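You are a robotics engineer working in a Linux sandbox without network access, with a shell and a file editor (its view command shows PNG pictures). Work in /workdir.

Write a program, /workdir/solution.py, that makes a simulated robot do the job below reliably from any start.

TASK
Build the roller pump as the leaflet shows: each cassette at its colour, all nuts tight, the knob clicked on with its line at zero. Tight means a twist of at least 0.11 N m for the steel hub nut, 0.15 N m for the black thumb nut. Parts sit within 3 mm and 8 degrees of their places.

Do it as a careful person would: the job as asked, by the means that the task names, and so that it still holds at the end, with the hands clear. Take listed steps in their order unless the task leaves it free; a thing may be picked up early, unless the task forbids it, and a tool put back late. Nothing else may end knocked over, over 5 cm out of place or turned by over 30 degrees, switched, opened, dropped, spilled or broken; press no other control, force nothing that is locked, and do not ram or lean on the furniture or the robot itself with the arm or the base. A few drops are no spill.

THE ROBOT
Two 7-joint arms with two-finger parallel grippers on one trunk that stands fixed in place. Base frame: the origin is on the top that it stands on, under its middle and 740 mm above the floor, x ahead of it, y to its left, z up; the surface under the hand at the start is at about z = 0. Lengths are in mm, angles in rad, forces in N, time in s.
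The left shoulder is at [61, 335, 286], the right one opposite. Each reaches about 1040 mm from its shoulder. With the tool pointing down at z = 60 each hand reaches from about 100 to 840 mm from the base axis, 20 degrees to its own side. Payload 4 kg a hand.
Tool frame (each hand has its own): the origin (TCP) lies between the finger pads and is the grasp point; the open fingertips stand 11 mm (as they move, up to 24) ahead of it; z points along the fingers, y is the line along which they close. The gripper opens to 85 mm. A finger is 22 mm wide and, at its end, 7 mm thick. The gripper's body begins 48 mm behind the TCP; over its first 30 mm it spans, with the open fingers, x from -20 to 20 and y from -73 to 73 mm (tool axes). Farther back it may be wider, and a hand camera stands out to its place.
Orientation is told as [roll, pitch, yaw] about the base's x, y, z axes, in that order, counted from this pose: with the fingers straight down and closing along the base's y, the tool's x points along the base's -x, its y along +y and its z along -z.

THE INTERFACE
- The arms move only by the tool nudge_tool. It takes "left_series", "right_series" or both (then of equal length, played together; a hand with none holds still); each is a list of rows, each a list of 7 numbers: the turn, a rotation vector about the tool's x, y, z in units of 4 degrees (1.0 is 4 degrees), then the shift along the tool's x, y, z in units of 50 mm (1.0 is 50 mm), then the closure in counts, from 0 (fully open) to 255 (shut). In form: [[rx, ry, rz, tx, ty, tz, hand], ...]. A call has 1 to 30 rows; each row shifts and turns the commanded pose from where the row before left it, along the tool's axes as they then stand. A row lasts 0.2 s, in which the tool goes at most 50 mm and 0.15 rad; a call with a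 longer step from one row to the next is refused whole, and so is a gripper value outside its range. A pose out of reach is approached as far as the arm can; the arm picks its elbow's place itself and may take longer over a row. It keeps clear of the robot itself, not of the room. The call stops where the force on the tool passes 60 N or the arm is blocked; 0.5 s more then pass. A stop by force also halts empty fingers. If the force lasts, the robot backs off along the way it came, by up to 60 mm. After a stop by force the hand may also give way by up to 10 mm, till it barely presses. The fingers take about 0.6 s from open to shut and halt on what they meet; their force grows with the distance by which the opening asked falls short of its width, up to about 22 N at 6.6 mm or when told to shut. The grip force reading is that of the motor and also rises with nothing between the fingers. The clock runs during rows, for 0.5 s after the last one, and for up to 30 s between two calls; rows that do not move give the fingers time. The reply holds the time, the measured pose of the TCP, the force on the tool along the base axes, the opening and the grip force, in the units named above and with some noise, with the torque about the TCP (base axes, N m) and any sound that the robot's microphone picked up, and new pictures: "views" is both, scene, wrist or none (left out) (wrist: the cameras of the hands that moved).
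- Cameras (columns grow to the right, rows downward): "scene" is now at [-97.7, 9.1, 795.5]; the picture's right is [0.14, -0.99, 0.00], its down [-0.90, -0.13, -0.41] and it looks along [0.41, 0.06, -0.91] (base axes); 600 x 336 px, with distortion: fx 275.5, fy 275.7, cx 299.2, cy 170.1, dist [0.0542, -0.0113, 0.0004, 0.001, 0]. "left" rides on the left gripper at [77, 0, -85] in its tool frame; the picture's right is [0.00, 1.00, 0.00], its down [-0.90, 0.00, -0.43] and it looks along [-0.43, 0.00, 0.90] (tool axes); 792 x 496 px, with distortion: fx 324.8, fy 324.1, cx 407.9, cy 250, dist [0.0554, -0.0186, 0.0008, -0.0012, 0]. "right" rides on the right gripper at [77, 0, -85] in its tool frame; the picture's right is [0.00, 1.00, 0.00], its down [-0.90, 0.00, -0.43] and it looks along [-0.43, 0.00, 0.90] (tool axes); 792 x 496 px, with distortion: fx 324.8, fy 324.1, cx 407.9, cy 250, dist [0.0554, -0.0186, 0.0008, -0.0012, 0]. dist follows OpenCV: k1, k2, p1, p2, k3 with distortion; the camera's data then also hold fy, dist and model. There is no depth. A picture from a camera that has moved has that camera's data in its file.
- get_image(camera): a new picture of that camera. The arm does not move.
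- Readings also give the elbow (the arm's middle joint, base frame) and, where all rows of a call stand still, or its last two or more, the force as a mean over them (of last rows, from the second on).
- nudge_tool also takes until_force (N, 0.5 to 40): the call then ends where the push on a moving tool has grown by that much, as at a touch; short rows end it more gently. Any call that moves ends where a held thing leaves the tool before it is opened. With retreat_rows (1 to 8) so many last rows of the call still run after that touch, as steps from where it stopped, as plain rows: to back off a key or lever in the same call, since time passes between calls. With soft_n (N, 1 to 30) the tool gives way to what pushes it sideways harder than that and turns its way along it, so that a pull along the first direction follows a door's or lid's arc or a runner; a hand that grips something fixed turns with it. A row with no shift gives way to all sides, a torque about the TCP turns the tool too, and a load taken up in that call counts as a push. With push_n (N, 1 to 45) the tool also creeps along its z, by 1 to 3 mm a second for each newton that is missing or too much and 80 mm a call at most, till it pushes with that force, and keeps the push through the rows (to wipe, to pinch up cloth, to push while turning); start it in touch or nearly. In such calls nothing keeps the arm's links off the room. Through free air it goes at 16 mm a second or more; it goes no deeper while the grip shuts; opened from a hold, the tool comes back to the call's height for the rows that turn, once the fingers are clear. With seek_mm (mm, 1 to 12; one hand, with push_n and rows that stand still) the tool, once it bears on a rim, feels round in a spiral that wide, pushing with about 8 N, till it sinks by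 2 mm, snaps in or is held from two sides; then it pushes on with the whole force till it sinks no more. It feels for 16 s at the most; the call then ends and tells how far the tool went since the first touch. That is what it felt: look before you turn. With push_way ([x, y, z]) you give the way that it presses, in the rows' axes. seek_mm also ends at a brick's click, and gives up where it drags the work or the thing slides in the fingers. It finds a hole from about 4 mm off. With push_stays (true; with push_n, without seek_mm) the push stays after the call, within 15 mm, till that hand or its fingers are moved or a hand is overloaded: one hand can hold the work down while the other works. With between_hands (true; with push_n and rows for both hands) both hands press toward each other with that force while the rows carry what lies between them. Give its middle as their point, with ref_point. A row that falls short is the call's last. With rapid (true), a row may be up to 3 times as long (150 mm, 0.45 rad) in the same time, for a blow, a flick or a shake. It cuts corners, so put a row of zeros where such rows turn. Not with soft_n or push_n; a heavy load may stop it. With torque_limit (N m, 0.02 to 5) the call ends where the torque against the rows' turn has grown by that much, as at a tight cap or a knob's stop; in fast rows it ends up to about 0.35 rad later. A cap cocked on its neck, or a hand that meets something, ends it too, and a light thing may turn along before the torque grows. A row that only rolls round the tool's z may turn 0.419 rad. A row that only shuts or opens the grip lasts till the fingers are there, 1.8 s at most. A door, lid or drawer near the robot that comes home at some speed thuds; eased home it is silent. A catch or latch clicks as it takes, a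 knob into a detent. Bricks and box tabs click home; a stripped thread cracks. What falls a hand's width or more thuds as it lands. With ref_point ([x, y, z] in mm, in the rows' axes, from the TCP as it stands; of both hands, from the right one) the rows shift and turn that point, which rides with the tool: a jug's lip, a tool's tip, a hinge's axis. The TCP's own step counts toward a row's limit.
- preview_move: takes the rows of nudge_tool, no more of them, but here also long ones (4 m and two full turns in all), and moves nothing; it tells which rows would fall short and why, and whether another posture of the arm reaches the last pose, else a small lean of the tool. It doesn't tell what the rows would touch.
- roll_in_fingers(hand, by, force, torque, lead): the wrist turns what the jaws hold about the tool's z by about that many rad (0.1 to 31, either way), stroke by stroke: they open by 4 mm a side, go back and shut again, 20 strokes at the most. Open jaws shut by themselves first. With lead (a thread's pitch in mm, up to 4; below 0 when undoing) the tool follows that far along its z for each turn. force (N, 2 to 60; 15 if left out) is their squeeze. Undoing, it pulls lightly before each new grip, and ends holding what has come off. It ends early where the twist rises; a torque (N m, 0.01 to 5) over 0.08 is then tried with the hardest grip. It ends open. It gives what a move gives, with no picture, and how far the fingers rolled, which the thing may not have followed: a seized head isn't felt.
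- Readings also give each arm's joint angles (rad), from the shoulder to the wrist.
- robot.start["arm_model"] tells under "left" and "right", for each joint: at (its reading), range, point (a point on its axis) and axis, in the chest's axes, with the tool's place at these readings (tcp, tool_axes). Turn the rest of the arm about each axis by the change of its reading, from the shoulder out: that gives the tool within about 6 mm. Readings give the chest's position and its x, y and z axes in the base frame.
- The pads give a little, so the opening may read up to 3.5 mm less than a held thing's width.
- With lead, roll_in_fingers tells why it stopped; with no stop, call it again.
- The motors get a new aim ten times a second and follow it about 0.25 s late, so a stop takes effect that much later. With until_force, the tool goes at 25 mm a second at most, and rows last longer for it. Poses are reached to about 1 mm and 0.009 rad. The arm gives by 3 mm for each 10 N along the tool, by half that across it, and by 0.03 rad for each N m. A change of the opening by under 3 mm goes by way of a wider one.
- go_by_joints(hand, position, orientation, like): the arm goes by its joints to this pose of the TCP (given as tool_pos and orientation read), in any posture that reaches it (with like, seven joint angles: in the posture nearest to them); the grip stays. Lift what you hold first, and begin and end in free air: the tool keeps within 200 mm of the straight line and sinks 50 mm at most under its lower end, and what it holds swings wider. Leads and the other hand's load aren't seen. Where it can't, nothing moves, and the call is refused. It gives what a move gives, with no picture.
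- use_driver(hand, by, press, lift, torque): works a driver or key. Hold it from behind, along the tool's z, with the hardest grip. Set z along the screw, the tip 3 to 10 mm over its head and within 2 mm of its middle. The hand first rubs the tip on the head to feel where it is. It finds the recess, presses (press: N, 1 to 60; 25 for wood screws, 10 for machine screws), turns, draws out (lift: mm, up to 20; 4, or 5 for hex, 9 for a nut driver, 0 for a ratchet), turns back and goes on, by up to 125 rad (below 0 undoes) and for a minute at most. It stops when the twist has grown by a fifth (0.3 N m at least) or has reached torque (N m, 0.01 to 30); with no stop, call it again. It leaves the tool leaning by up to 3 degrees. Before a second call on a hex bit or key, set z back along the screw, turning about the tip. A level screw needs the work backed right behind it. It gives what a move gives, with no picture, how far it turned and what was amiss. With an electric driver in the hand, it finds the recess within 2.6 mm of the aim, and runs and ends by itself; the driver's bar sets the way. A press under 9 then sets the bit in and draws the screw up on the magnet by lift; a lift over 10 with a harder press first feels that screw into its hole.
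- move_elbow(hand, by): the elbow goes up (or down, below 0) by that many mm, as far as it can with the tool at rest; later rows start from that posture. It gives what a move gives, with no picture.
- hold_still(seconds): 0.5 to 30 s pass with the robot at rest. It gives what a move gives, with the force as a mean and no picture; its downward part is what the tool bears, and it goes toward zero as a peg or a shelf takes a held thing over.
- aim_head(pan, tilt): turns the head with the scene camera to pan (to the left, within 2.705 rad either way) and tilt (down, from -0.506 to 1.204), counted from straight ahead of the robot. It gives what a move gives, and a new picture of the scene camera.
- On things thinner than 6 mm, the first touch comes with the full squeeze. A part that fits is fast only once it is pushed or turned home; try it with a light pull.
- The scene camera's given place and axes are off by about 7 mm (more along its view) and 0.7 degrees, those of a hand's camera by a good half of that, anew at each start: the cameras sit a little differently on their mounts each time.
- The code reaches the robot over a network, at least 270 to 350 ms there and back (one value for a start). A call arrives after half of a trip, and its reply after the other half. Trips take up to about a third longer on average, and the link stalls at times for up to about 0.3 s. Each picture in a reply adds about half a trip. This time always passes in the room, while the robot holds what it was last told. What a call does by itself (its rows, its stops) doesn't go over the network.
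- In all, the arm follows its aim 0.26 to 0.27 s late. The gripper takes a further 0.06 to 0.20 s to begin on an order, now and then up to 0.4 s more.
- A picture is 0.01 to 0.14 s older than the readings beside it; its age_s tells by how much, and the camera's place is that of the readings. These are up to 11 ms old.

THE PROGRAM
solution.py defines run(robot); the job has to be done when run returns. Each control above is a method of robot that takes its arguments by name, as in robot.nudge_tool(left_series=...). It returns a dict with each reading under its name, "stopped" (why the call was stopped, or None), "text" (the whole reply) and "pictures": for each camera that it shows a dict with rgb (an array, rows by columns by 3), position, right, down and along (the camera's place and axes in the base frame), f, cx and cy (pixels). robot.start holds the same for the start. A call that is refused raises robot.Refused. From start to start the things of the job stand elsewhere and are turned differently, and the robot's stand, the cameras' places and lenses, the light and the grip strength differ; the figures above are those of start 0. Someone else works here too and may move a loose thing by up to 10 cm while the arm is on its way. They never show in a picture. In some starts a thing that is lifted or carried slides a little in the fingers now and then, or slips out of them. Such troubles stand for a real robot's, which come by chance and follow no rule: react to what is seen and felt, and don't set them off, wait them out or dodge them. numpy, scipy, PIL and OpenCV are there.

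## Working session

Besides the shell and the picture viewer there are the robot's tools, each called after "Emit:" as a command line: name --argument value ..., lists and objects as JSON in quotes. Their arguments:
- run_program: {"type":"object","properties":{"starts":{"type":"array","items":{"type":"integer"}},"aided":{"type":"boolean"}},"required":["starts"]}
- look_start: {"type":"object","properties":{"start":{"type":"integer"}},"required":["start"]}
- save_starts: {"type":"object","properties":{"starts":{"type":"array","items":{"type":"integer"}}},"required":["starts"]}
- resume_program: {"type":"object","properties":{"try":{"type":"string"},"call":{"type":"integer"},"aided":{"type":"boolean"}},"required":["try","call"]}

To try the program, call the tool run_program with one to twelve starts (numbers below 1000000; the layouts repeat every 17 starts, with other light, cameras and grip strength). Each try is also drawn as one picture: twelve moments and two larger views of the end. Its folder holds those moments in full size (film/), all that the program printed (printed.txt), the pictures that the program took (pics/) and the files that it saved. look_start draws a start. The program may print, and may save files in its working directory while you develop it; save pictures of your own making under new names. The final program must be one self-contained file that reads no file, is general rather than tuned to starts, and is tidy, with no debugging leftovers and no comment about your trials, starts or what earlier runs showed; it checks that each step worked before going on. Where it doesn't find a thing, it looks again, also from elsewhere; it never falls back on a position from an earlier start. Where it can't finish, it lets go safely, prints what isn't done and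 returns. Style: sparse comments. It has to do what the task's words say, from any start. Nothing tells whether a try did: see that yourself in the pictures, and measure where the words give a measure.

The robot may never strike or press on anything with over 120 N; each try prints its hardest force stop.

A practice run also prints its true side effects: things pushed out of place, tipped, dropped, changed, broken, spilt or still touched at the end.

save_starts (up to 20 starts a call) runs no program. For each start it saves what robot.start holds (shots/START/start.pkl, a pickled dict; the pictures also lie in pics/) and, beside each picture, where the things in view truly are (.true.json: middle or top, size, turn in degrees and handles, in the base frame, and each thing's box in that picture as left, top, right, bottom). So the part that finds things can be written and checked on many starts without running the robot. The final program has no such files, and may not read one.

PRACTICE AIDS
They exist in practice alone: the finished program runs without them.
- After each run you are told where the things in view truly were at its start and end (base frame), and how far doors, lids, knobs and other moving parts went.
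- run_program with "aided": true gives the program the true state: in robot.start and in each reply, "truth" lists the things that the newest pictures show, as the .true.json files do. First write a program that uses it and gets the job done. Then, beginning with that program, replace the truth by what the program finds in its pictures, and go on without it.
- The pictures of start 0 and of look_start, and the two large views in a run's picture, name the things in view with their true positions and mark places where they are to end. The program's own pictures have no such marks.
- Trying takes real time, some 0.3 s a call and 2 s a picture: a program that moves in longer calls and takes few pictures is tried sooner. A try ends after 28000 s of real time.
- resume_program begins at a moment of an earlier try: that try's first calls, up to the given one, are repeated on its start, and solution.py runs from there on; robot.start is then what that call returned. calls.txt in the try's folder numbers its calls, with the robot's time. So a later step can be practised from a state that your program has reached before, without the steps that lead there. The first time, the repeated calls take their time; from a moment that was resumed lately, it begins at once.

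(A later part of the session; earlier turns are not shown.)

```bash
cd /workdir/dev; cat p3*.py p4*.py
```

```text
# ---------------------------------------------------------------- arms

class Trouble(Exception):
    """A step did not work, and may be tried again."""


class Stuck(Exception):
    """The job cannot go on."""


class Linkage:
    """An arm's joints, and how its controller moves them."""
    SWING = 110.0

    def __init__(self, model, chest):
        self.zero, self.hinges, self.limits = (np.array(model[key]) for key in ('at', 'axis', 'range'))
        self.pivots = np.add(chest, [*model['point'], model['tcp']])
        self.tool_axes = np.transpose(model['tool_axes'])

    def place(self, joints):
        """The places of the joints, the tool's pose, and how that changes with each joint."""
        turns = np.array(list(accumulate(turn(self.hinges * (joints - self.zero)[:, None]), np.matmul)))
        links, axes = (np.einsum('ijk,ik->ij', turns, v) for v in (np.diff(self.pivots, axis=0), self.hinges))
        points = np.cumsum([self.pivots[0], *links], 0)
        rates = np.hstack([np.cross(axes, points[7] - points[:7]) / 1000, axes]).T
        return points, Pose(points[7], turns[-1] @ self.tool_axes), rates

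    def swing(self, joints):
        """How far the elbow stands to the side of the line from shoulder to wrist."""
        points = self.place(joints)[0][:, :2]
        (x, y), (u, v) = points[[3, 5]] - points[0]
        return abs(x * v - y * u) / np.hypot(u, v)

    def follow(self, joints, pose):
        for share in (0.5, *[1] * 8):
            _, tool, rates = self.place(joints)
            miss = np.r_[(pose.pos - tool.pos) / 1000, turn_of(pose.axes @ tool.axes.T)]
            step = share * rates.T @ np.linalg.solve(rates @ rates.T + 1e-5 * np.eye(6), miss)
            joints = joints + step / max(1, np.abs(step).max() / 0.25)
            if share == 1 and np.abs(step).max() < 0.15:
                break
        return joints

    def elbow_lifted(self, joints):
        for _ in range(15):
            if self.swing(joints) < 0.45 * self.SWING:
                break
            idle = 0.1 * np.linalg.svd(self.place(joints)[2])[2][-1]
            joints = max(joints + idle, joints - idle, key=lambda other: self.place(other)[0][3, 2])
        return joints

    def foresee(self, joints, poses):
        """The joints at each pose, and whether the elbow has to be lifted before it."""
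        for pose in poses:
            ahead = self.follow(joints, pose)
            swung = self.swing(ahead) > self.SWING
            joints = self.follow(self.elbow_lifted(joints), pose) if swung else ahead
            yield joints, swung

    def strain(self, joints, room):
        """0 for an easy posture, over 1 with a joint at its end, over 2 with a link too near the room."""
        shoulder, elbow, wrist = self.place(joints)[0][1:6:2]
        links = np.vstack([np.linspace(shoulder, elbow, 7)[3:], np.linspace(elbow, wrist, 7)[1:]])
        spare = min((joints - self.limits[:, 0]).min(), (self.limits[:, 1] - joints).min())
        wound = np.abs(joints[::2]) - [2.5, 2.1, 2.1, 2.7]
        return max(0.0, 0.03 - joints[1], wound.max(), (spare < 0.01) * min(1.9, 1.1 - spare),
                   (70 - room.query(links)[0].min()) / 9)


class Arm:
    def __init__(self, robot, name):
        self.robot, self.name = robot, name
        self.side = 1 if name == 'left' else -1
        start = robot.start
        self.linkage = Linkage(start['arm_model'][name], start['chest position'])
        self.shoulder = np.array([*self.linkage.pivots[0, :2], self.linkage.pivots[1, 2]])
        self.camera = Camera()
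        self.closure, self.load, self.heard = 0, None, ''
        self.note(start)
        self.parking = self.at(0, 470, 400, 150)
        self.column = np.vstack([column(*self.shoulder[:2], 47, 0, 210, 10), column(*self.shoulder[:2], 62, 220, 345, 14)])
        joints = [self.shoulder, self.shoulder + [105, 0, 408], self.parking.backed(WRIST).pos, self.parking.pos]
        spine = np.vstack([np.linspace(a, b, 16) for a, b in zip(joints, joints[1:])])
        self.parked_links = (spine[:, None] + 36 * CORNERS).reshape(-1, 3)

    def note(self, reply):
        self.reply = reply
        self.pose = tool_pose(reply, self.name)
        self.width = reply[self.name + '_width']
        self.force = np.array(reply.get(self.name + '_mean force', reply[self.name + '_force']))
        self.joints = np.array(reply[self.name + '_joint angles'])
        self.heard += f" {reply.get('heard') or ''}".rstrip()
        return reply

    def azimuth(self, pose):
        x, y, _ = pose.backed(WRIST).pos - self.shoulder
        return np.arctan2(y, x)

    def twist(self, pose):
        """The wrist's roll at a pose: pi is the middle of its range, 0 and two pi its ends."""
        return (self.azimuth(pose) - yaw_and_lean(pose.axes)[0]) % TAU

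    def bends(self, pose):
        """How far the upper arm leans outward at a pose with the elbow up, and how far the wrist is bent."""
        reach = pose.backed(WRIST).pos - self.shoulder
        distance = min(max(norm(reach), 150), 730)
        lean = (np.arctan2(norm(reach[:2]), reach[2])
                - np.arccos((UPPER_ARM ** 2 + distance ** 2 - FOREARM ** 2) / (2 * UPPER_ARM * distance)))
        forearm = reach - UPPER_ARM * about_z(self.azimuth(pose)) @ [np.sin(lean), 0, np.cos(lean)]
        return lean, np.arccos(np.clip(forearm @ pose.axes[:, 2] / norm(forearm), -1, 1))

    def spare_reach(self, pose):
        distance = norm(pose.backed(WRIST).pos - self.shoulder)
        return min(distance - 250, 718 - distance, 200 * (1.95 - self.bends(pose)[1]))

    def at(self, azimuth, radius, z, twist):
        """An upright pose round the arm's own base; angles in degrees."""
        x, y, _ = self.shoulder + about_z(np.radians(azimuth)) @ [radius, 0, 0]
        return Pose([x, y, z], attitude(np.radians(azimuth - twist)))

    def track(self, stops, step=45.0):
        """Poses a row apart along straight legs, with the wrist kept off its ends."""
        here, felt = self.pose, np.pi + self.side * self.joints[6]
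        twist = felt + wrap(self.twist(here) - felt)
        poses = []
        for stop in stops:
            goal = self.twist(stop)
            if norm(turn_of(here.axes.T @ stop.axes)) < 0.2 and norm(stop.pos - here.pos) < 150:
                goal = twist + wrap(goal - twist)
            leans = [yaw_and_lean(p.axes)[1] for p in (here, stop)]

            def between(t):
                pose = Pose(here.pos + t * (stop.pos - here.pos), attitude(0, leans[0] + t * (leans[1] - leans[0])))
                return Pose(pose.pos, pose.axes @ about_z(twist + t * (goal - twist) - self.azimuth(pose)))

            count = max(1, int(np.ceil(norm(stop.pos - here.pos) / step)))
            while True:
                leg = [between(t) for t in np.linspace(0, 1, count + 1)]
                worst = max(norm(turn_of(a.axes.T @ b.axes)) for a, b in zip(leg, leg[1:]))
                if worst <= 0.145 or count > 150:
                    break
                count = int(count * worst / 0.14) + 1
            poses += leg[1:]
            here, twist = stop, goal
        return poses

    def suppose(self, stops):
        """For a copy of the arm: takes it as moved through the stops, and gives its joints on the way."""
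        postures = [self.joints, *(joints for joints, _ in self.linkage.foresee(self.joints, self.track(stops)))]
        self.pose, self.joints = [self.pose, *stops][-1], postures[-1]
        return postures

    def rows(self, poses):
        return [[*(turn_of(a.axes.T @ b.axes) / np.radians(4)).tolist(), *(a.into(b.pos) / 50).tolist(), self.closure]
                for a, b in zip([self.pose] + poses, poses)]

    def still(self, count=1):
        return [[0.0] * 6 + [self.closure]] * count

    def play(self, rows, **options):
        for first in range(0, len(rows), 30):
            reply = self.note(self.robot.nudge_tool(**{self.name + '_series': rows[first:first + 30]}, **options))
            if reply['stopped']:
                break
        return reply['stopped']

    def calm_rows(self, poses):
        """How many poses can be run through in one go; near the wrist's end the elbow is hard to foresee."""
        for count, (joints, swung) in enumerate(self.linkage.foresee(self.joints, poses[:30])):
            if swung or (count >= 6 and abs(joints[6]) > 2.7):
                return count
        return min(30, len(poses))

    def move(self, *stops, step=45.0):
        """Goes through the stops, and halts to lift the elbow wherever that would swing out."""
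        poses = self.track(stops, step)
        while poses:
            count = self.calm_rows(poses)
            if not count:
                self.note(self.robot.move_elbow(hand=self.name, by=100))
                count = max(1, self.calm_rows(poses))
            stopped = self.play(self.rows(poses[:count]))
            if stopped:
                raise Trouble(f'the {self.name} hand was stopped: {stopped}')
            poses = poses[count:]
        if norm(self.pose.pos - stops[-1].pos) > 12 or norm(turn_of(self.pose.axes.T @ stops[-1].axes)) > 0.15:
            raise Trouble(f'the {self.name} hand fell short of its aim')

    def feel(self, goal, force, step=4.0):
        """Goes toward goal and tells whether it touched something."""
        return bool(self.play(self.rows(self.track([goal], step)), until_force=force))

    def settle(self, goal, within=0.5, tries=4):
        for _ in range(tries):
            miss = self.pose.into(goal.pos)
            if norm(miss * [1, 1, 0.4]) < within and norm(turn_of(self.pose.axes.T @ goal.axes)) < 0.008:
                break
            self.move(goal)

    def aim_jaws(self, width):
        self.closure = float(np.clip(round((85 - width) * 3), 0, 255))

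    def jaws(self, width):
        self.aim_jaws(width)
        self.play(self.still())

    def look(self):
        self.play(self.still(), views='wrist')
        return View(self.reply, self.name, self.camera)


# ---------------------------------------------------------------- finding things

def fit_level(views, outline, pose, screens=(), spread=3.0, reaches=(5, 3, 2, 1.5), loose=0.001):
    """Shifts and turns a pose until the outline lies on the edges; also gives the share that does.

    Its height and tilt change only as far as loose allows.
    """
    def moved(x):
        return Pose(pose.pos + x[:3], turn(x[3:]) @ pose.axes)

    def unscreened(eye):
        edges = outline(eye)
        return edges[~hidden(pose.out(eye), pose.out(edges[:, :3]), screens)]

    x, share = fit_outline(views, unscreened, lambda x, view: view.eye.inverse() * moved(x), np.zeros(6),
                           [spread, spread, loose, loose / 40, loose / 40, spread / 30], reaches)
    return moved(x), share


class Load:
    """A part between the fingers, and its pose in the tool frame."""

    def __init__(self, part, view):
        self.kind, self.width = part.kind, view.width
        self.pad = np.array([0, 0, tip_reach(view.width) - 7])
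        self.pose = self.fit(view, view.tool.inverse() * part.pose, [1.5, 1.5, 0.1, 0.002, 0.05])[0]
        self.shown, share = self.refit(view, self.pose)
        dbg('held', self.pose.pos, self.shown.pos - self.pose.pos, np.degrees(turn_of(self.shown.axes @ self.pose.axes.T)), share)  #D
        if share > 0.7 and self.apart(self.shown, self.pose) > 2:
            self.pose = self.shown

    def shifted(self, pose, x):
        """After shifts, a swing between the pads and a turn about the part's own axis."""
        swing = turn([0, x[3], 0])
        return Pose(self.pad + x[:3] + swing @ (pose.pos - self.pad), swing @ pose.axes @ about_z(x[4]))

    def fit(self, view, pose, spread, first=None):
        outline = held_roller_outline if self.kind is ROLLER else self.kind.outline
        x, share = fit_outline([view], outline, lambda x, _: view.camera.mount.inverse() * self.shifted(pose, x),
                               np.zeros(5), spread, (5, 3, 2, 1.5, 1.5), first)
        return self.shifted(pose, x), share

    def refit(self, view, pose):
        spread = [0.5, 0.5, 3, 0.1, 0.05]
        best = self.fit(view, pose, spread)
        for first in np.vstack([sign * np.diag([0, 0, 3, 0.1, 0.2])[2:] for sign in (1, -1, 2, -2)]):
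            if best[1] < 0.9:
                other = self.fit(view, pose, spread, first)
                best = other if other[1] > best[1] + 0.08 else best
        return best

    @staticmethod
    def apart(one, two):
        return max(norm(one.pos - two.pos) / 0.75, norm(turn_of(one.axes @ two.axes.T)) / 0.03)

    def follow(self, view):
        """Takes account of a slide in the fingers; gives 'steady', 'slid' or 'unclear'."""
        now, share = self.refit(view, self.shown)
        dbg('in hand', now.pos - self.shown.pos, np.degrees(turn_of(now.axes @ self.shown.axes.T)), share)  #D
        if share < 0.45:
            return 'unclear'
        if self.apart(now, self.shown) < 1:
            return 'steady'
        self.pose, self.shown = now * self.shown.inverse() * self.pose, now
        return 'slid'


def level_grid(middle, half, cell):
    xs, ys = (m + cell * np.arange(-np.ceil(h / cell), np.ceil(h / cell) + 1) for m, h in zip(middle, half))
    return np.stack(np.meshgrid(xs, ys, [0.0], indexing='ij'), -1)[:, :, 0]


class Chart:
    """The table as a grid, and how well each view sees its cells."""

    def __init__(self, views, screens, corners, cell=2.5):
        self.views, self.screens, self.cell = views, screens, cell
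        self.grid = level_grid(np.mean(corners, 0), np.ptp(corners, axis=0) / 2, cell)
        coarse = self.grid[::2, ::2] + 10 * UP
        self.weights = []
        for view in views:
            away = np.linalg.norm(coarse - view.eye.pos, axis=-1)
            shown = view.shows(coarse, screens) & (away < 720)
            weight = (shown * np.minimum(1, (380 / away) ** 3)).astype(np.float32)
            self.weights.append(cv2.resize(weight, self.grid.shape[1::-1]))
        self.seen = sum(self.weights, np.zeros(self.grid.shape[:2], np.float32))

    def tints(self, z):
        for view, weight in zip(self.views, self.weights):
            if weight.any():
                yield view.sample(view.project(self.grid + z * UP), view.tint), weight

    def bare(self):
        """How much each cell looks like bare table in the view that shows it so most."""
        bare = 0 * self.seen
        for tint, weight in self.tints(0):
            table = likeness(tint, 0, [0.5, 0.04, 0.04]).astype(np.float32)
            bare = np.maximum(bare, cv2.blur(table, (3, 3)) * (weight > 0.1))
        return bare

    def spots(self, kind):
        """The places that have most of a part's colour, the best first."""
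        like = 0 * self.seen
        for tint, weight in self.tints(kind.face_z + kind.rest):
            like += weight * kind.coloured(tint) / (self.seen + 0.03)
        radius, score = kind.face_radius, 0 * self.seen
        half = 1.5 * radius + 9 + kind.face_length
        for yaw in np.arange(0, np.pi, 0.15) if kind.face_length else [0]:
            x, y, _ = np.moveaxis(level_grid((0, 0), (half, half), self.cell) @ about_z(yaw), -1, 0)
            away = np.hypot(np.maximum(np.abs(x) - kind.face_length, 0), y)
            face, around = away <= radius, (away > radius + 3) & (away <= 1.5 * radius + 9)
            score = np.maximum(score, cv2.filter2D(like, -1, face / face.sum() - 0.8 * around / around.sum()))
        while score.max() > 0.08:
            spot = self.grid[np.unravel_index(score.argmax(), score.shape)]
            yield spot
            score[np.linalg.norm(self.grid - spot, axis=-1) < 1.2 * radius + 5] = 0

    def best_views(self, kind, spot):
        worth = [view.shows(spot + kind.top, self.screens).mean() ** 2 / norm(view.eye.pos - spot) for view in self.views]
        return [self.views[i] for i in np.argsort(worth)[::-1][:3] if worth[i] > 0.4 * max(worth)]


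def match(views, outline, poses, screens=(), shifts=np.zeros((1, 3))):
    """How well an outline lies on edges at the best of these poses and shifts, and that pose."""
    best = -1.0, None
    for pose in poses:
        total, count = np.zeros(len(shifts)), 8
        for view in views:
            edges = outline(pose.into(view.eye.pos))[::2]
            edges = edges[view.shows(pose.out(edges[:, :3]), screens)]
            if len(edges):
                uv, normal = edge_pixels(view, view.eye.inverse() * pose, edges)
                middle = pose.out(edges[:, :3].mean(0))
                ridges = view.sample(uv + (view.project(middle + shifts) - view.project(middle))[:, None], view.ridges)
                nx, ny = normal.T
                total += ridges[..., 0] @ (nx * nx - ny * ny) + ridges[..., 1] @ (2 * nx * ny)
                count += len(edges)
        if total.max() / count > best[0]:
            best = total.max() / count, Pose(pose.pos + shifts[total.argmax()], pose.axes)
    return best


def in_the_way(screens, views, spot, reach):
    return [box for box in screens if any(hidden(v.eye.pos, spot + CORNERS * reach, [box]).any() for v in views)]


def pixel_size(views, spot):
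    return min(norm(view.eye.pos - spot) for view in views) / views[0].lens[0, 0]


def colour_match(views, shape, pose, screens):
    face = pose.out(shape.face)
    tints = [view.sample(view.project(face), view.tint)[view.shows(face, screens)] for view in views]
    return max((shape.upright.coloured(np.median(tint, 0)) for tint in tints if len(tint) > 4), default=0.0)


def locate(views, shape, guess, screens, reach):
    """A part's pose near a guess, how well its edges match, and how well its colour does."""
    screens, pixel = in_the_way(screens, views, guess.pos, shape.radius + reach), pixel_size(views, guess.pos)
    turns = wrap(np.arange(0, shape.period or 0.01, np.radians(7.5 if pixel > 1 else 5)), shape.period or TAU)
    poses = [Pose(guess.pos, about_z(t) @ guess.axes) for t in turns if shape is shape.upright or abs(t) < 0.3]
    pose = match(views, shape.outline, poses, screens, level_grid((0, 0), (reach, reach), 1.3 * pixel).reshape(-1, 3))[1]
    pose = fit_level(views, shape.outline, pose, screens, reaches=(3, 2, 1.5))[0]
    return pose, match(views, shape.outline, [pose], screens)[0], colour_match(views, shape, pose, screens)


def search(chart, kind, count):
    """Poses of the upright parts of a kind that show at the best spots of their colour."""
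    for spot in islice(chart.spots(kind), count):
        guess = Pose(spot + kind.rest * UP)
        views = chart.best_views(kind, guess.pos)
        if views:
            pose, edges, colour = locate(views, kind, guess, chart.screens, 0.6 * kind.face_radius)
            if edges > kind.sure and colour > 0.3:
                yield pose


def fit_leaning(views, kind, pose, screens):
    """Poses of a sheet that lies on the table, on its rest, or aslant between the two."""
    slants = [kind.landing(0.3, about_z(angle)[0]) for angle in AROUND[::3]]
    for start in [Pose([0, 0, 0]), Pose(kind.rest * UP), *slants]:
        found = fit_level(views, kind.solid, pose * start, screens, 8, (14, 10, 7, 5, 3, 2, 1.5), 6)[0]
        if found.axes[2, 2] > 0.997:
            found = Pose.level(*found.pos[:2], pose.pos[2] + kind.rest * (found.pos[2] - pose.pos[2] > kind.rest / 2), found.yaw)
        yield found


def identify(views, kind, spot, screens, reach):
    """The part, upright or tipped over, that fits best near a spot, and how well its edges and its colour match.

    Edges with bare table all round them count for more.
    """
    screens, pixel = in_the_way(screens, views, spot, kind.radius + reach), pixel_size(views, spot)
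    shifts = level_grid((0, 0), (reach, reach), 1.3 * pixel).reshape(-1, 3)
    step = np.clip(2.5 * pixel / kind.radius, 0.07, 0.26)
    parts = []
    for lie in kind.lies:
        poses = [Pose.level(*spot, yaw).raised(kind.rest / 2) for yaw in np.arange(0, lie.period or 0.01, step)]
        pose = match(views, lie.solid, poses, screens, shifts)[1].raised(-kind.rest / 2)
        fits = (fit_leaning(views, kind, pose, screens) if kind.rest
                else fit_level(views, lie.solid, pose, screens, reaches=(3, 2, 1.5))[:1])
        parts += [Part(lie, fit) for fit in fits]
    scores = np.array([match(views, part.kind.solid, [part.pose], screens)[0] for part in parts])
    sizes = [sum(len(part.kind.solid(part.pose.into(view.eye.pos))) for view in views) for part in parts]
    best = np.argmax((scores - min(0.25, 0.6 * scores.max())) * sizes)
    part = parts[best]
    ring = part.pose.out(circle(0, 0, 0, part.kind.radius + 16, gap=6)[:, :3])
    alone = max(likeness(view.sample(view.project(ring), view.tint), 0, [0.5, 0.04, 0.04]).mean() for view in views)
    return part, scores[best] + 0.1 * alone ** 4, colour_match(views, part.kind, part.pose, screens)


def deck_marks(view, kind):
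    """Middles of the patches of a cassette's colour that have the size of the drive's marks."""
    mask = (likeness(view.tint, kind.colour, 1.5 * np.array(kind.spread)) * view.clear > 0.25).astype(np.uint8)
    found = []
    for contour in cv2.findContours(mask, cv2.RETR_EXTERNAL, cv2.CHAIN_APPROX_NONE)[0]:
        middle, sides, _ = cv2.minAreaRect(view.on_level(contour, DECK)[:, :2].astype(np.float32))
        if 3 < min(sides) < 12 and 14 < max(sides) < 27:
            found.append(middle)
    return np.reshape(found, (-1, 2))


def find_drive(views):
    """The drive's rough pose from three or four of its marks in one view, or None."""
    best = 2.4, None
    for view in views:
        blue, orange = deck_marks(view, BLUE), deck_marks(view, ORANGE)
        for b, o, x in ((b, o, x) for b in blue for o in orange for x, _ in MARKS[::2]):
            pose = Pose.level(*(b + o) / 2, DECK, np.arctan2(o[0] - b[0], b[1] - o[1])) * Pose([-x, 0, 0])
            misses = [np.linalg.norm((blue if m[1] > 0 else orange) - pose.out([*m, 0])[:2], axis=1).min() for m in MARKS]
            score = np.exp(-(np.array(misses) / 7) ** 2).sum()
            best = max(best, (score, pose), key=lambda option: option[0])
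    return best[1]


def find_table(views, screens):
    """Two opposite corners of the table top, as far as it shows."""
    chart = Chart(views, screens, [(-100, -1000), (1000, 1000)], 5)
    score = (chart.bare() - 0.6) * (chart.seen > 0.1) - 0.02

    def span(sums):
        totals = np.r_[0, np.cumsum(sums)]
        end = np.argmax(totals - np.minimum.accumulate(totals))
        return slice(np.argmin(totals[:end + 1]), end + 1)

    ys = slice(None)
    for _ in range(2):
        xs = span(np.maximum(score[:, ys], -0.3).sum(1))
        ys = span(score[xs].sum(0))
    return chart.grid[xs, ys][[0, -1], [0, -1], :2]


def find_leaflet(chart):
    """The leaflet's pose from the patch of table that its foot takes, or None."""
    free = ((chart.bare() - 0.45) * (chart.seen > 0.1)).astype(np.float32)[::2, ::2]
    cells = level_grid((0, 0), (270, 270), 2 * chart.cell)
    best = 0.3, None
    for yaw in np.radians(np.arange(-60, 61, 1.5)):
        x, y, _ = np.moveaxis(np.abs(cells @ about_z(yaw) - [30, 0, 0]), -1, 0)
        ahead = (cells @ about_z(yaw))[..., 0] < 30
        inside, around = (x < 30) & (y < 210), (x < np.where(ahead, 55, 30)) & (y < 250)
        ends = around & (y >= 210)
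        front = around & ~inside & ~ends
        kernel = 0.6 * front / front.sum() + 0.4 * ends / ends.sum() - inside / inside.sum()
        score = cv2.filter2D(free, -1, kernel.astype(np.float32), borderType=cv2.BORDER_CONSTANT)
        i, j = np.unravel_index(score.argmax(), score.shape)
        best = max(best, (score[i, j], Pose(chart.grid[2 * i, 2 * j], about_z(yaw))), key=lambda option: option[0])
    dbg('leaflet score', best[0])  #D
    return best[1]
```

```bash
cd /workdir/dev; cat p5*.py
```

```text
# ---------------------------------------------------------------- planning

HOVER = 105.0
SPREAD = 13.0
RELEASE = 6.0
LEANS = np.radians([0, 12, -12, 24, -24, 36, -36, 48, -48])


class Grasp:
    """A way for a hand to take a part; tool is given in the part's frame."""

    def __init__(self, worth, arm, part, width, tool, landing=None):
        self.worth, self.arm, self.part, self.width, self.tool, self.landing = worth, arm, part, width, tool, landing

    @property
    def goal(self):
        return self.part.pose * self.tool


def best_first(grasps):
    return sorted(grasps, key=lambda grasp: -grasp.worth)


def up_to(bound, values):
    """The values as far as the first that reaches the bound."""
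    taken = []
    for value in values:
        taken.append(value)
        if value >= bound:
            break
    return taken


class Bench:
    """What is where, and which poses and ways are free."""

    def __init__(self, arms):
        self.arms = arms
        self.steps = leaflet_steps()
        self.seats = sum(self.steps, [])
        self.loose, self.failed, self.used = [], [], []
        self.table = self.drive = self.leaflet = self.rest = None
        self.walls = NOTHING
        self.rotor_turn = 0.0

    def other(self, arm):
        return self.arms[arm.side > 0]

    def place_of(self, seat):
        turned = self.rotor_turn if seat.kind in (ROTOR, ROLLER, PLATE) else 0.0
        return self.drive * Pose.level(0, 0, 0, turned) * seat.pose

    def open_seats(self, kind):
        return [seat for seat in self.seats if seat.kind is kind and not seat.filled]

    def mounted(self):
        return [Part(seat.kind, self.place_of(seat)) for seat in self.seats if seat.filled]

    # What is where

    def missing(self):
        """The kinds of which a part is neither on the drive nor known to lie somewhere."""
        return [kind for kind in KINDS if len(self.open_seats(kind)) > sum(p.kind.upright is kind for p in self.loose)]

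    def vacant(self, spot):
        points = np.vstack([*(part.points for part in self.loose), *(self.place_of(seat).pos for seat in self.seats)])
        return np.linalg.norm(points[:, :2] - spot[:2], axis=1).min() > 6

    def on_table(self, spot):
        return (np.all(np.abs(spot[:2] - self.table.mean(0)) < np.ptp(self.table, axis=0) / 2 - 32)
                and all(norm((spot - base)[:2]) > 61 for base in [0 * UP, *(arm.shoulder for arm in self.arms)]))

    def add(self, part):
        """Takes note of a part; if all of its kind were accounted for, the nearest is the one that has moved."""
        if part.kind.upright not in self.missing():
            self.loose.remove(min((p for p in self.loose if p.kind.upright is part.kind.upright),
                                  key=lambda p: norm(p.pose.pos - part.pose.pos)))
        self.loose.append(part)
        if part.kind is GUARD and abs(part.pose.pos[2] - GUARD.rest) < 0.1:
            if not self.rest or norm(part.pose.pos - self.rest.pos) > 35:
                self.rest = part.pose.raised(-GUARD.rest)

    def beside(self, part):
        """The loose parts that lie close to this one."""
        near = cKDTree(part.points[:, :2])
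        return [other for other in self.loose if other is not part and near.query(other.points[:, :2])[0].min() < 40]

    def chart(self, views):
        return Chart(views, self.screens(), self.table)

    def take_stock(self, views):
        """Adds the upright parts that the views show."""
        chart = self.chart(views)
        for kind in self.missing():
            for pose in search(chart, kind, 14):
                if self.vacant(pose.pos):
                    self.add(Part(kind, pose))
                if kind not in self.missing():
                    break

    def ledges(self):
        """Spots all over the deck and over the broad faces of what is mounted."""
        bodies = [(part.pose, part.kind.body) for part in self.mounted() if part.kind.radius > 20]
        for pose, body in [(self.drive, DRIVE_BODY), *bodies]:
            levels, counts = np.unique(-body[:, 2], return_counts=True)
            for x, y in 26 * np.unique(np.round(0.9 * body[:, :2] / 26), axis=0):
                yield pose.out([x, y, -levels[counts.argmax()]])

    def suspects(self, views, on_drive=False):
        """Missing parts that the views may show, as (match, part), the likeliest first."""
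        chart, found = self.chart(views), []
        for kind in self.missing():
            spots = (spot for spot in chart.spots(kind) if self.on_table(spot) and self.vacant(spot))
            for spot in self.ledges() if on_drive else islice(spots, 5):
                near = chart.best_views(kind, spot)
                if near:
                    part, edges, colour = identify(near, kind, spot, chart.screens, 13 if on_drive else 0.5 * kind.face_radius + 5)
                    if self.vacant(part.pose.pos):
                        found.append((edges * min(1, 0.5 + 5 * colour), part))
        return sorted(found, key=lambda suspect: -suspect[0])

    def obstacles(self, arm, without=None):
        """Points on everything that this arm must keep off, but for one part."""
        points = [TRUNK_BODY, self.walls, arm.column, self.other(arm).column, self.other(arm).parked_links]
        fixed = [(self.drive, DRIVE_BODY), (self.rest, REST_BODY),
                 (self.leaflet, LEAFLET_BODY) if self.leaflet else (Pose([0, 0, 0]), UNSEEN_BODY)]
        points += [pose.out(body) for pose, body in fixed if pose]
        return np.vstack(points + [part.points for part in self.loose + self.mounted() if part is not without])

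    def screens(self):
        """Boxes round the big things that can hide a part."""
        boxes = [(Pose([0, 0, 22]), [50, 50, 24]), (Pose([-10, 0, 105]), [92, 26, 20]),
                 (Pose([-35, 0, 370]), [40, 24, 330])]
        boxes += [(Pose.level(*arm.shoulder[:2], 170, yaw), [47, 28, 175])
                  for arm in self.arms for yaw in (0, TAU / 6, TAU / 3)]
        if self.drive:
            boxes.append((self.drive * Pose([-17, 0, -30]), [76, 81, 31]))
        if self.leaflet:
            boxes += [(self.leaflet * Pose([80, 0, 131], turn([0, np.pi / 6, 0])), [6, 213, 158]),
                      (self.leaflet * Pose([98, 0, 10]), [100, 213, 14])]
        return boxes

    def mounted_screens(self):
        boxes = [(part.pose, part.kind.body[np.abs(part.kind.body[:, 1]) <= 28])
                 for part in self.mounted() if part.kind is not GUARD]
        return [(pose * Pose((body.min(0) + body.max(0)) / 2), np.ptp(body, axis=0) / 2) for pose, body in boxes]

    # Where a hand can go

    def blind(self, arm, part, tool):
        """The share of the part's top that the camera cannot see from this pose."""
        eye = (tool * arm.camera.mount).pos
        return hidden(eye, part.pose.out(part.kind.top), self.screens()).mean()

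    def viewpoints(self, part, first):
        """Poses for a near look at a part, each from another side, as (arm, pose)."""
        found = []
        for arm in self.arms:
            points = self.obstacles(arm)
            for yaw, lean, back in product(AROUND[::2], (0, 0.35, -0.35, 0.7), (95, 190)):
                tool = Pose(part.pose.pos, attitude(yaw) @ turn([0, lean, 0])).backed(back + part.kind.height)
                roll = abs(arm.twist(tool) - np.pi)
                if arm.spare_reach(tool) > 10 and roll < 2.4 and clearance(tool, 85, points) > 25:
                    cost = (30 * self.blind(arm, part, tool) + 6 * abs(lean) + back / 25 + 0.7 * roll
                            + 4 * (arm is not first) + 5 * (arm.bends(tool)[0] < 0.03))
                    found.append((cost, arm, tool))
        sides = []
        for _, arm, tool in sorted(found, key=lambda option: option[0]):
            side = (tool * arm.camera.mount).pos - part.pose.pos
            if all(side @ other < 0.87 * norm(side) for other in sides):
                sides.append(side / norm(side))
                yield arm, tool

    def room(self, arm, tool, width, spread, points):
        """How well the hand fits at a pose and on its way there; below 0 it does not."""
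        roll, hover = abs(arm.twist(tool) - np.pi), tool.backed(HOVER)
        margins = [min(map(arm.spare_reach, (tool, hover, hover.lifted(195)))) / 2, (np.pi - 0.5 - roll) * 25]
        points = points[np.linalg.norm(points[:, :2] - tool.pos[:2], axis=1) < 420]
        for back, opening in ((0, width + spread), (0, width), (45, width + spread), (HOVER, width + spread)):
            if min(margins) < 0:
                break
            margins.append(clearance(tool.backed(back), opening, points) - 2)
        return min(*margins, 15) - 0.2 * roll * (min(margins) > 1)

    def feasible(self, part, ways):
        """Those of the ways (worth, width, tool, landing) that a hand has room for, as grasps."""
        grasps = []
        for arm in self.arms:
            points = self.obstacles(arm, part)
            for worth, width, tool, landing in ways:
                goal = part.pose * tool
                room = self.room(arm, goal, width, SPREAD, points)
                failures = sum(norm(goal.pos - bad.pos) < 8 and norm(goal.axes - bad.axes) < 0.45 for bad in self.failed)
                if room >= 0 and failures < 2:
                    blind = sum(self.blind(arm, part, goal.backed(back)) for back in (20, HOVER))
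                    worth += min(room, 10) + 0.1 * room - 4 * blind - 8 * failures - norm(goal.pos - arm.shoulder) / 150
                    grasps.append(Grasp(worth, arm, part, width, tool, landing))
        return best_first(grasps)

    def seating(self, arm, seat, width, tool):
        """The room at a seat, and the part's pose there that gives the most."""
        points, place = self.obstacles(arm), self.place_of(seat)
        turns = np.arange(0, TAU - 0.01, seat.kind.period or TAU / 24)
        if not seat.kind.period:
            turns = turns - yaw_and_lean(tool.axes)[0]
        rooms = [self.room(arm, place * Pose.level(0, 0, 0, t) * tool, width, RELEASE, points) for t in turns]
        return max(rooms), place * Pose.level(0, 0, 0, turns[np.argmax(rooms)])

    def mountings(self, part):
        """Grasps with which an upright part can also be put on its seat."""
        kind, seat = part.kind, self.open_seats(part.kind)[0]
        ways = [(-3 * rank, grip.width, grip.tool(turned), None)
                for rank, grip in enumerate(kind.grips[:2 if kind is GUARD else 1]) for turned in grip.turns]
        grasps, rooms = [], {}
        for grasp in self.feasible(part, ways):
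            key = grasp.arm, round(yaw_and_lean(grasp.tool.axes)[0] % kind.period, 2) if kind.period else 0
            if key not in rooms:
                rooms[key] = self.seating(grasp.arm, seat, grasp.width, grasp.tool)[0]
            if rooms[key] >= 0:
                grasp.worth += min(rooms[key], 6)
                grasps.append(grasp)
        return best_first(grasps)

    def rightings(self, part):
        """Grasps with which a part that has tipped over, or a sheet that lies aslant, can be set down better."""
        lie, roll = part.kind, np.arcsin(part.pose.axes[2, 1])
        if lie not in KINDS:
            return self.feasible(part, [(worth, lie.width, Pose.level(0, 0, 0, yaw) * tool, lie.landing(by, -about_z(yaw)[:, 1]))
                                        for yaw in lie.yaws[::2] for worth, tool, by in lie.righting_grasps])
        if abs(roll) < 0.05:
            return []
        low_edge = Pose([0, -np.sign(roll) * lie.waist[0] / 2, 0])
        steeper = low_edge * Pose([0, 0, 0], turn([-0.7 * roll, 0, 0])) * low_edge.inverse()
        return self.feasible(part, [(-abs(grip.x) / 20, grip.width, steeper * grip.tool(turned).raised(1.5), lie.landing(roll, (1, 0, 0)))
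                                    for grip in lie.grips[1:] for turned in grip.turns])

    def movings(self, part):
        """Any grasps, also with a leaning hand, with which a part can be taken elsewhere."""
        return self.feasible(part, [(-6 * abs(lean) - 3 * bool(rank), grip.width, grip.tool(turned + yaw, lean), None)
                                    for rank, grip in enumerate(part.kind.grips)
                                    for yaw, turned, lean in product(part.kind.yaws[:12:2], grip.turns, LEANS)])

    def supposing(self, part, pose, grasps):
        """What grasps a part would allow if it lay in another pose."""
        part.pose, pose = pose, part.pose
        found, part.pose = grasps(part), pose
        return found

    def slidings(self, part):
        """Ways to slide a hemmed-in part with shut fingers to where it can be gripped, as (arm, pose, shift)."""
        top = np.array([*part.pose.out(part.kind.middle)[:2], part.points[:, 2].max()])
        points = {arm: self.obstacles(arm, part) for arm in self.arms}
        near = cKDTree(points[self.arms[0]])

        def gaps(shift):
            return near.query(part.points + shift)[0]

        shifts = [length * about_z(angle)[0] for length in (50, 100, 150, 200) for angle in steps(0, TAU, 0.1)]
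        shifts = [shift for shift in shifts if self.on_table(top + shift) and all(
            np.mean(gaps(t * shift) < 5) < np.mean(gaps(0) < 5) + 0.03 for t in steps(0, 1, 10 / norm(shift)))]
        for shift in sorted(shifts, key=lambda shift: norm(shift) / 15 - np.minimum(gaps(shift), 30).mean())[:40:2]:
            if self.supposing(part, Pose(part.pose.pos + shift, part.pose.axes), self.movings):
                for lean, arm, yaw in product(LEANS[:5], self.arms, AROUND[::2]):
                    tool = Pose(top, attitude(yaw) @ turn([0, lean, 0])).backed(tip_reach(0))
                    if all(self.room(arm, Pose(tool.pos + t * shift, tool.axes), 0, 0, points[arm]) > 2 for t in steps(0, 1, 0.25)):
                        yield arm, tool, shift

    def free_places(self, grasp):
        """Poses in which a part held so can be set down, the nearest first."""
        part, landing = grasp.part, grasp.landing or Pose([0, 0, 0])
        tips = (landing * grasp.tool).out([[x, 0, tip_reach(grasp.width)] for x in (-11, 11)])
        landing = landing.raised(max(0.0, 1.3 - tips[:, 2].min()))
        points = self.obstacles(grasp.arm, part)
        low = points[points[:, 2] < 200, :2]
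        spots = level_grid(self.table.mean(0), np.ptp(self.table, axis=0) / 2 - 200, 25)[..., :2].reshape(-1, 2)
        for spot in sorted(spots, key=lambda s: norm(s - part.pose.pos[:2])):
            if (275 < min(norm(spot - arm.shoulder[:2]) for arm in self.arms) < 600
                    and all(norm(spot - old) > 70 for kind, old in self.used if kind is part.kind)
                    and np.linalg.norm(low - spot, axis=1).min() > part.kind.radius + 45):
                for turned in np.radians([0, 30, -30, 60, -60, 90, -90, 135, -135, 180]):
                    pose = Pose.level(*spot, 0, part.pose.yaw + turned) * landing
                    if self.room(grasp.arm, pose * grasp.tool, grasp.width, SPREAD, points) > 7:
                        yield pose

    def handy_places(self, grasp):
        """Free places from which the part could be mounted or turned over, the nearest first."""
        part, pose = grasp.part, grasp.part.pose
        onward = self.mountings if part.kind in KINDS else self.rightings
        for place in islice(self.free_places(grasp), 0, 90, 3):
            if (norm(place.pos - pose.pos) + 100 * norm(place.axes - pose.axes) > 20
                    and self.supposing(part, Pose.level(*place.pos[:2], 0, place.yaw), onward)):
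                yield place

    def route(self, arm, goal, without=None):
        """The stops of the easiest way to goal, and its risk: under 1 it is good, over 2 it is not free."""
        points, start = self.obstacles(arm, without), arm.pose
        room, load = cKDTree(points), arm.load.kind.radius if arm.load else 0.0
        if clearance(goal, 0, points) < 1:
            return [goal], np.inf
        need = min(22, *(clearance(pose, arm.width, points, load) - 3 for pose in (start, goal)))
        ways = [[goal]] + [[start.lifted(z), goal.lifted(z), goal] for z in (195, 260, 350)]
        for z, azimuth, radius in product((195, 350), range(-100, 101, 25), (270, 350, 430)):
            via = arm.at(azimuth, radius, z, np.degrees(arm.twist(start) + arm.twist(goal)) / 2)
            ways.append([start.lifted(z), via, goal.lifted(z), goal])
        given, best, weighed = arm.linkage.strain(arm.joints, room), ([goal], np.inf), 0
        for way in sorted(ways, key=lambda w: sum(norm(a.pos - b.pos) for a, b in zip([start] + w, w))):
            way = [b for a, b in zip([start] + way, way) if norm(a.pos - b.pos) > 1 or b is goal]
            poses, bound = arm.track(way, step=30), min(best[1], 2)
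            hand = up_to(bound, (max(0, 2 * (need - clearance(pose, arm.width, points, load)) / max(1, need - 4),
                                     -(arm.spare_reach(pose) + 6) / 9) for pose in poses))
            if hand[-1] >= bound:
                continue
            strains = (arm.linkage.strain(joints, room) for joints, _ in arm.linkage.foresee(arm.joints, poses))
            links = up_to(bound, (strain * (strain > given + 0.1) for strain in strains))
            weighed += 1
            if links[-1] < bound:
                best = way, max(hand + links)
            if best[1] < min(1, max(hand[-1], links[-1]) + 0.03) and best[0] is way or best[1] < 2 and weighed > 7:
                break
        return best

    def can_carry(self, grasp, place):
        """Whether the arm has good ways to a part, from there to a place, and home again."""
        goal, room = place * grasp.tool, cKDTree(self.obstacles(grasp.arm, grasp.part))
        legs = [(None, grasp.goal.backed(HOVER), grasp.goal, grasp.goal.raised(12).backed(HOVER - 12)),
                (grasp.part, goal.raised(90), goal, goal.backed(45).raised(60)), (None, grasp.arm.parking)]
        for roughly in (True, False):
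            arm = copy(grasp.arm)
            arm.width = grasp.width + SPREAD
            for load, first, *onward in legs[bool(arm.load):]:
                arm.load = load
                way, risk = ([first], 0) if roughly else self.route(arm, first, load)
                arm.suppose(way)
                if risk >= 1 or any(arm.linkage.strain(joints, room) >= 1 for joints in arm.suppose(onward)):
                    return False
        return True
```

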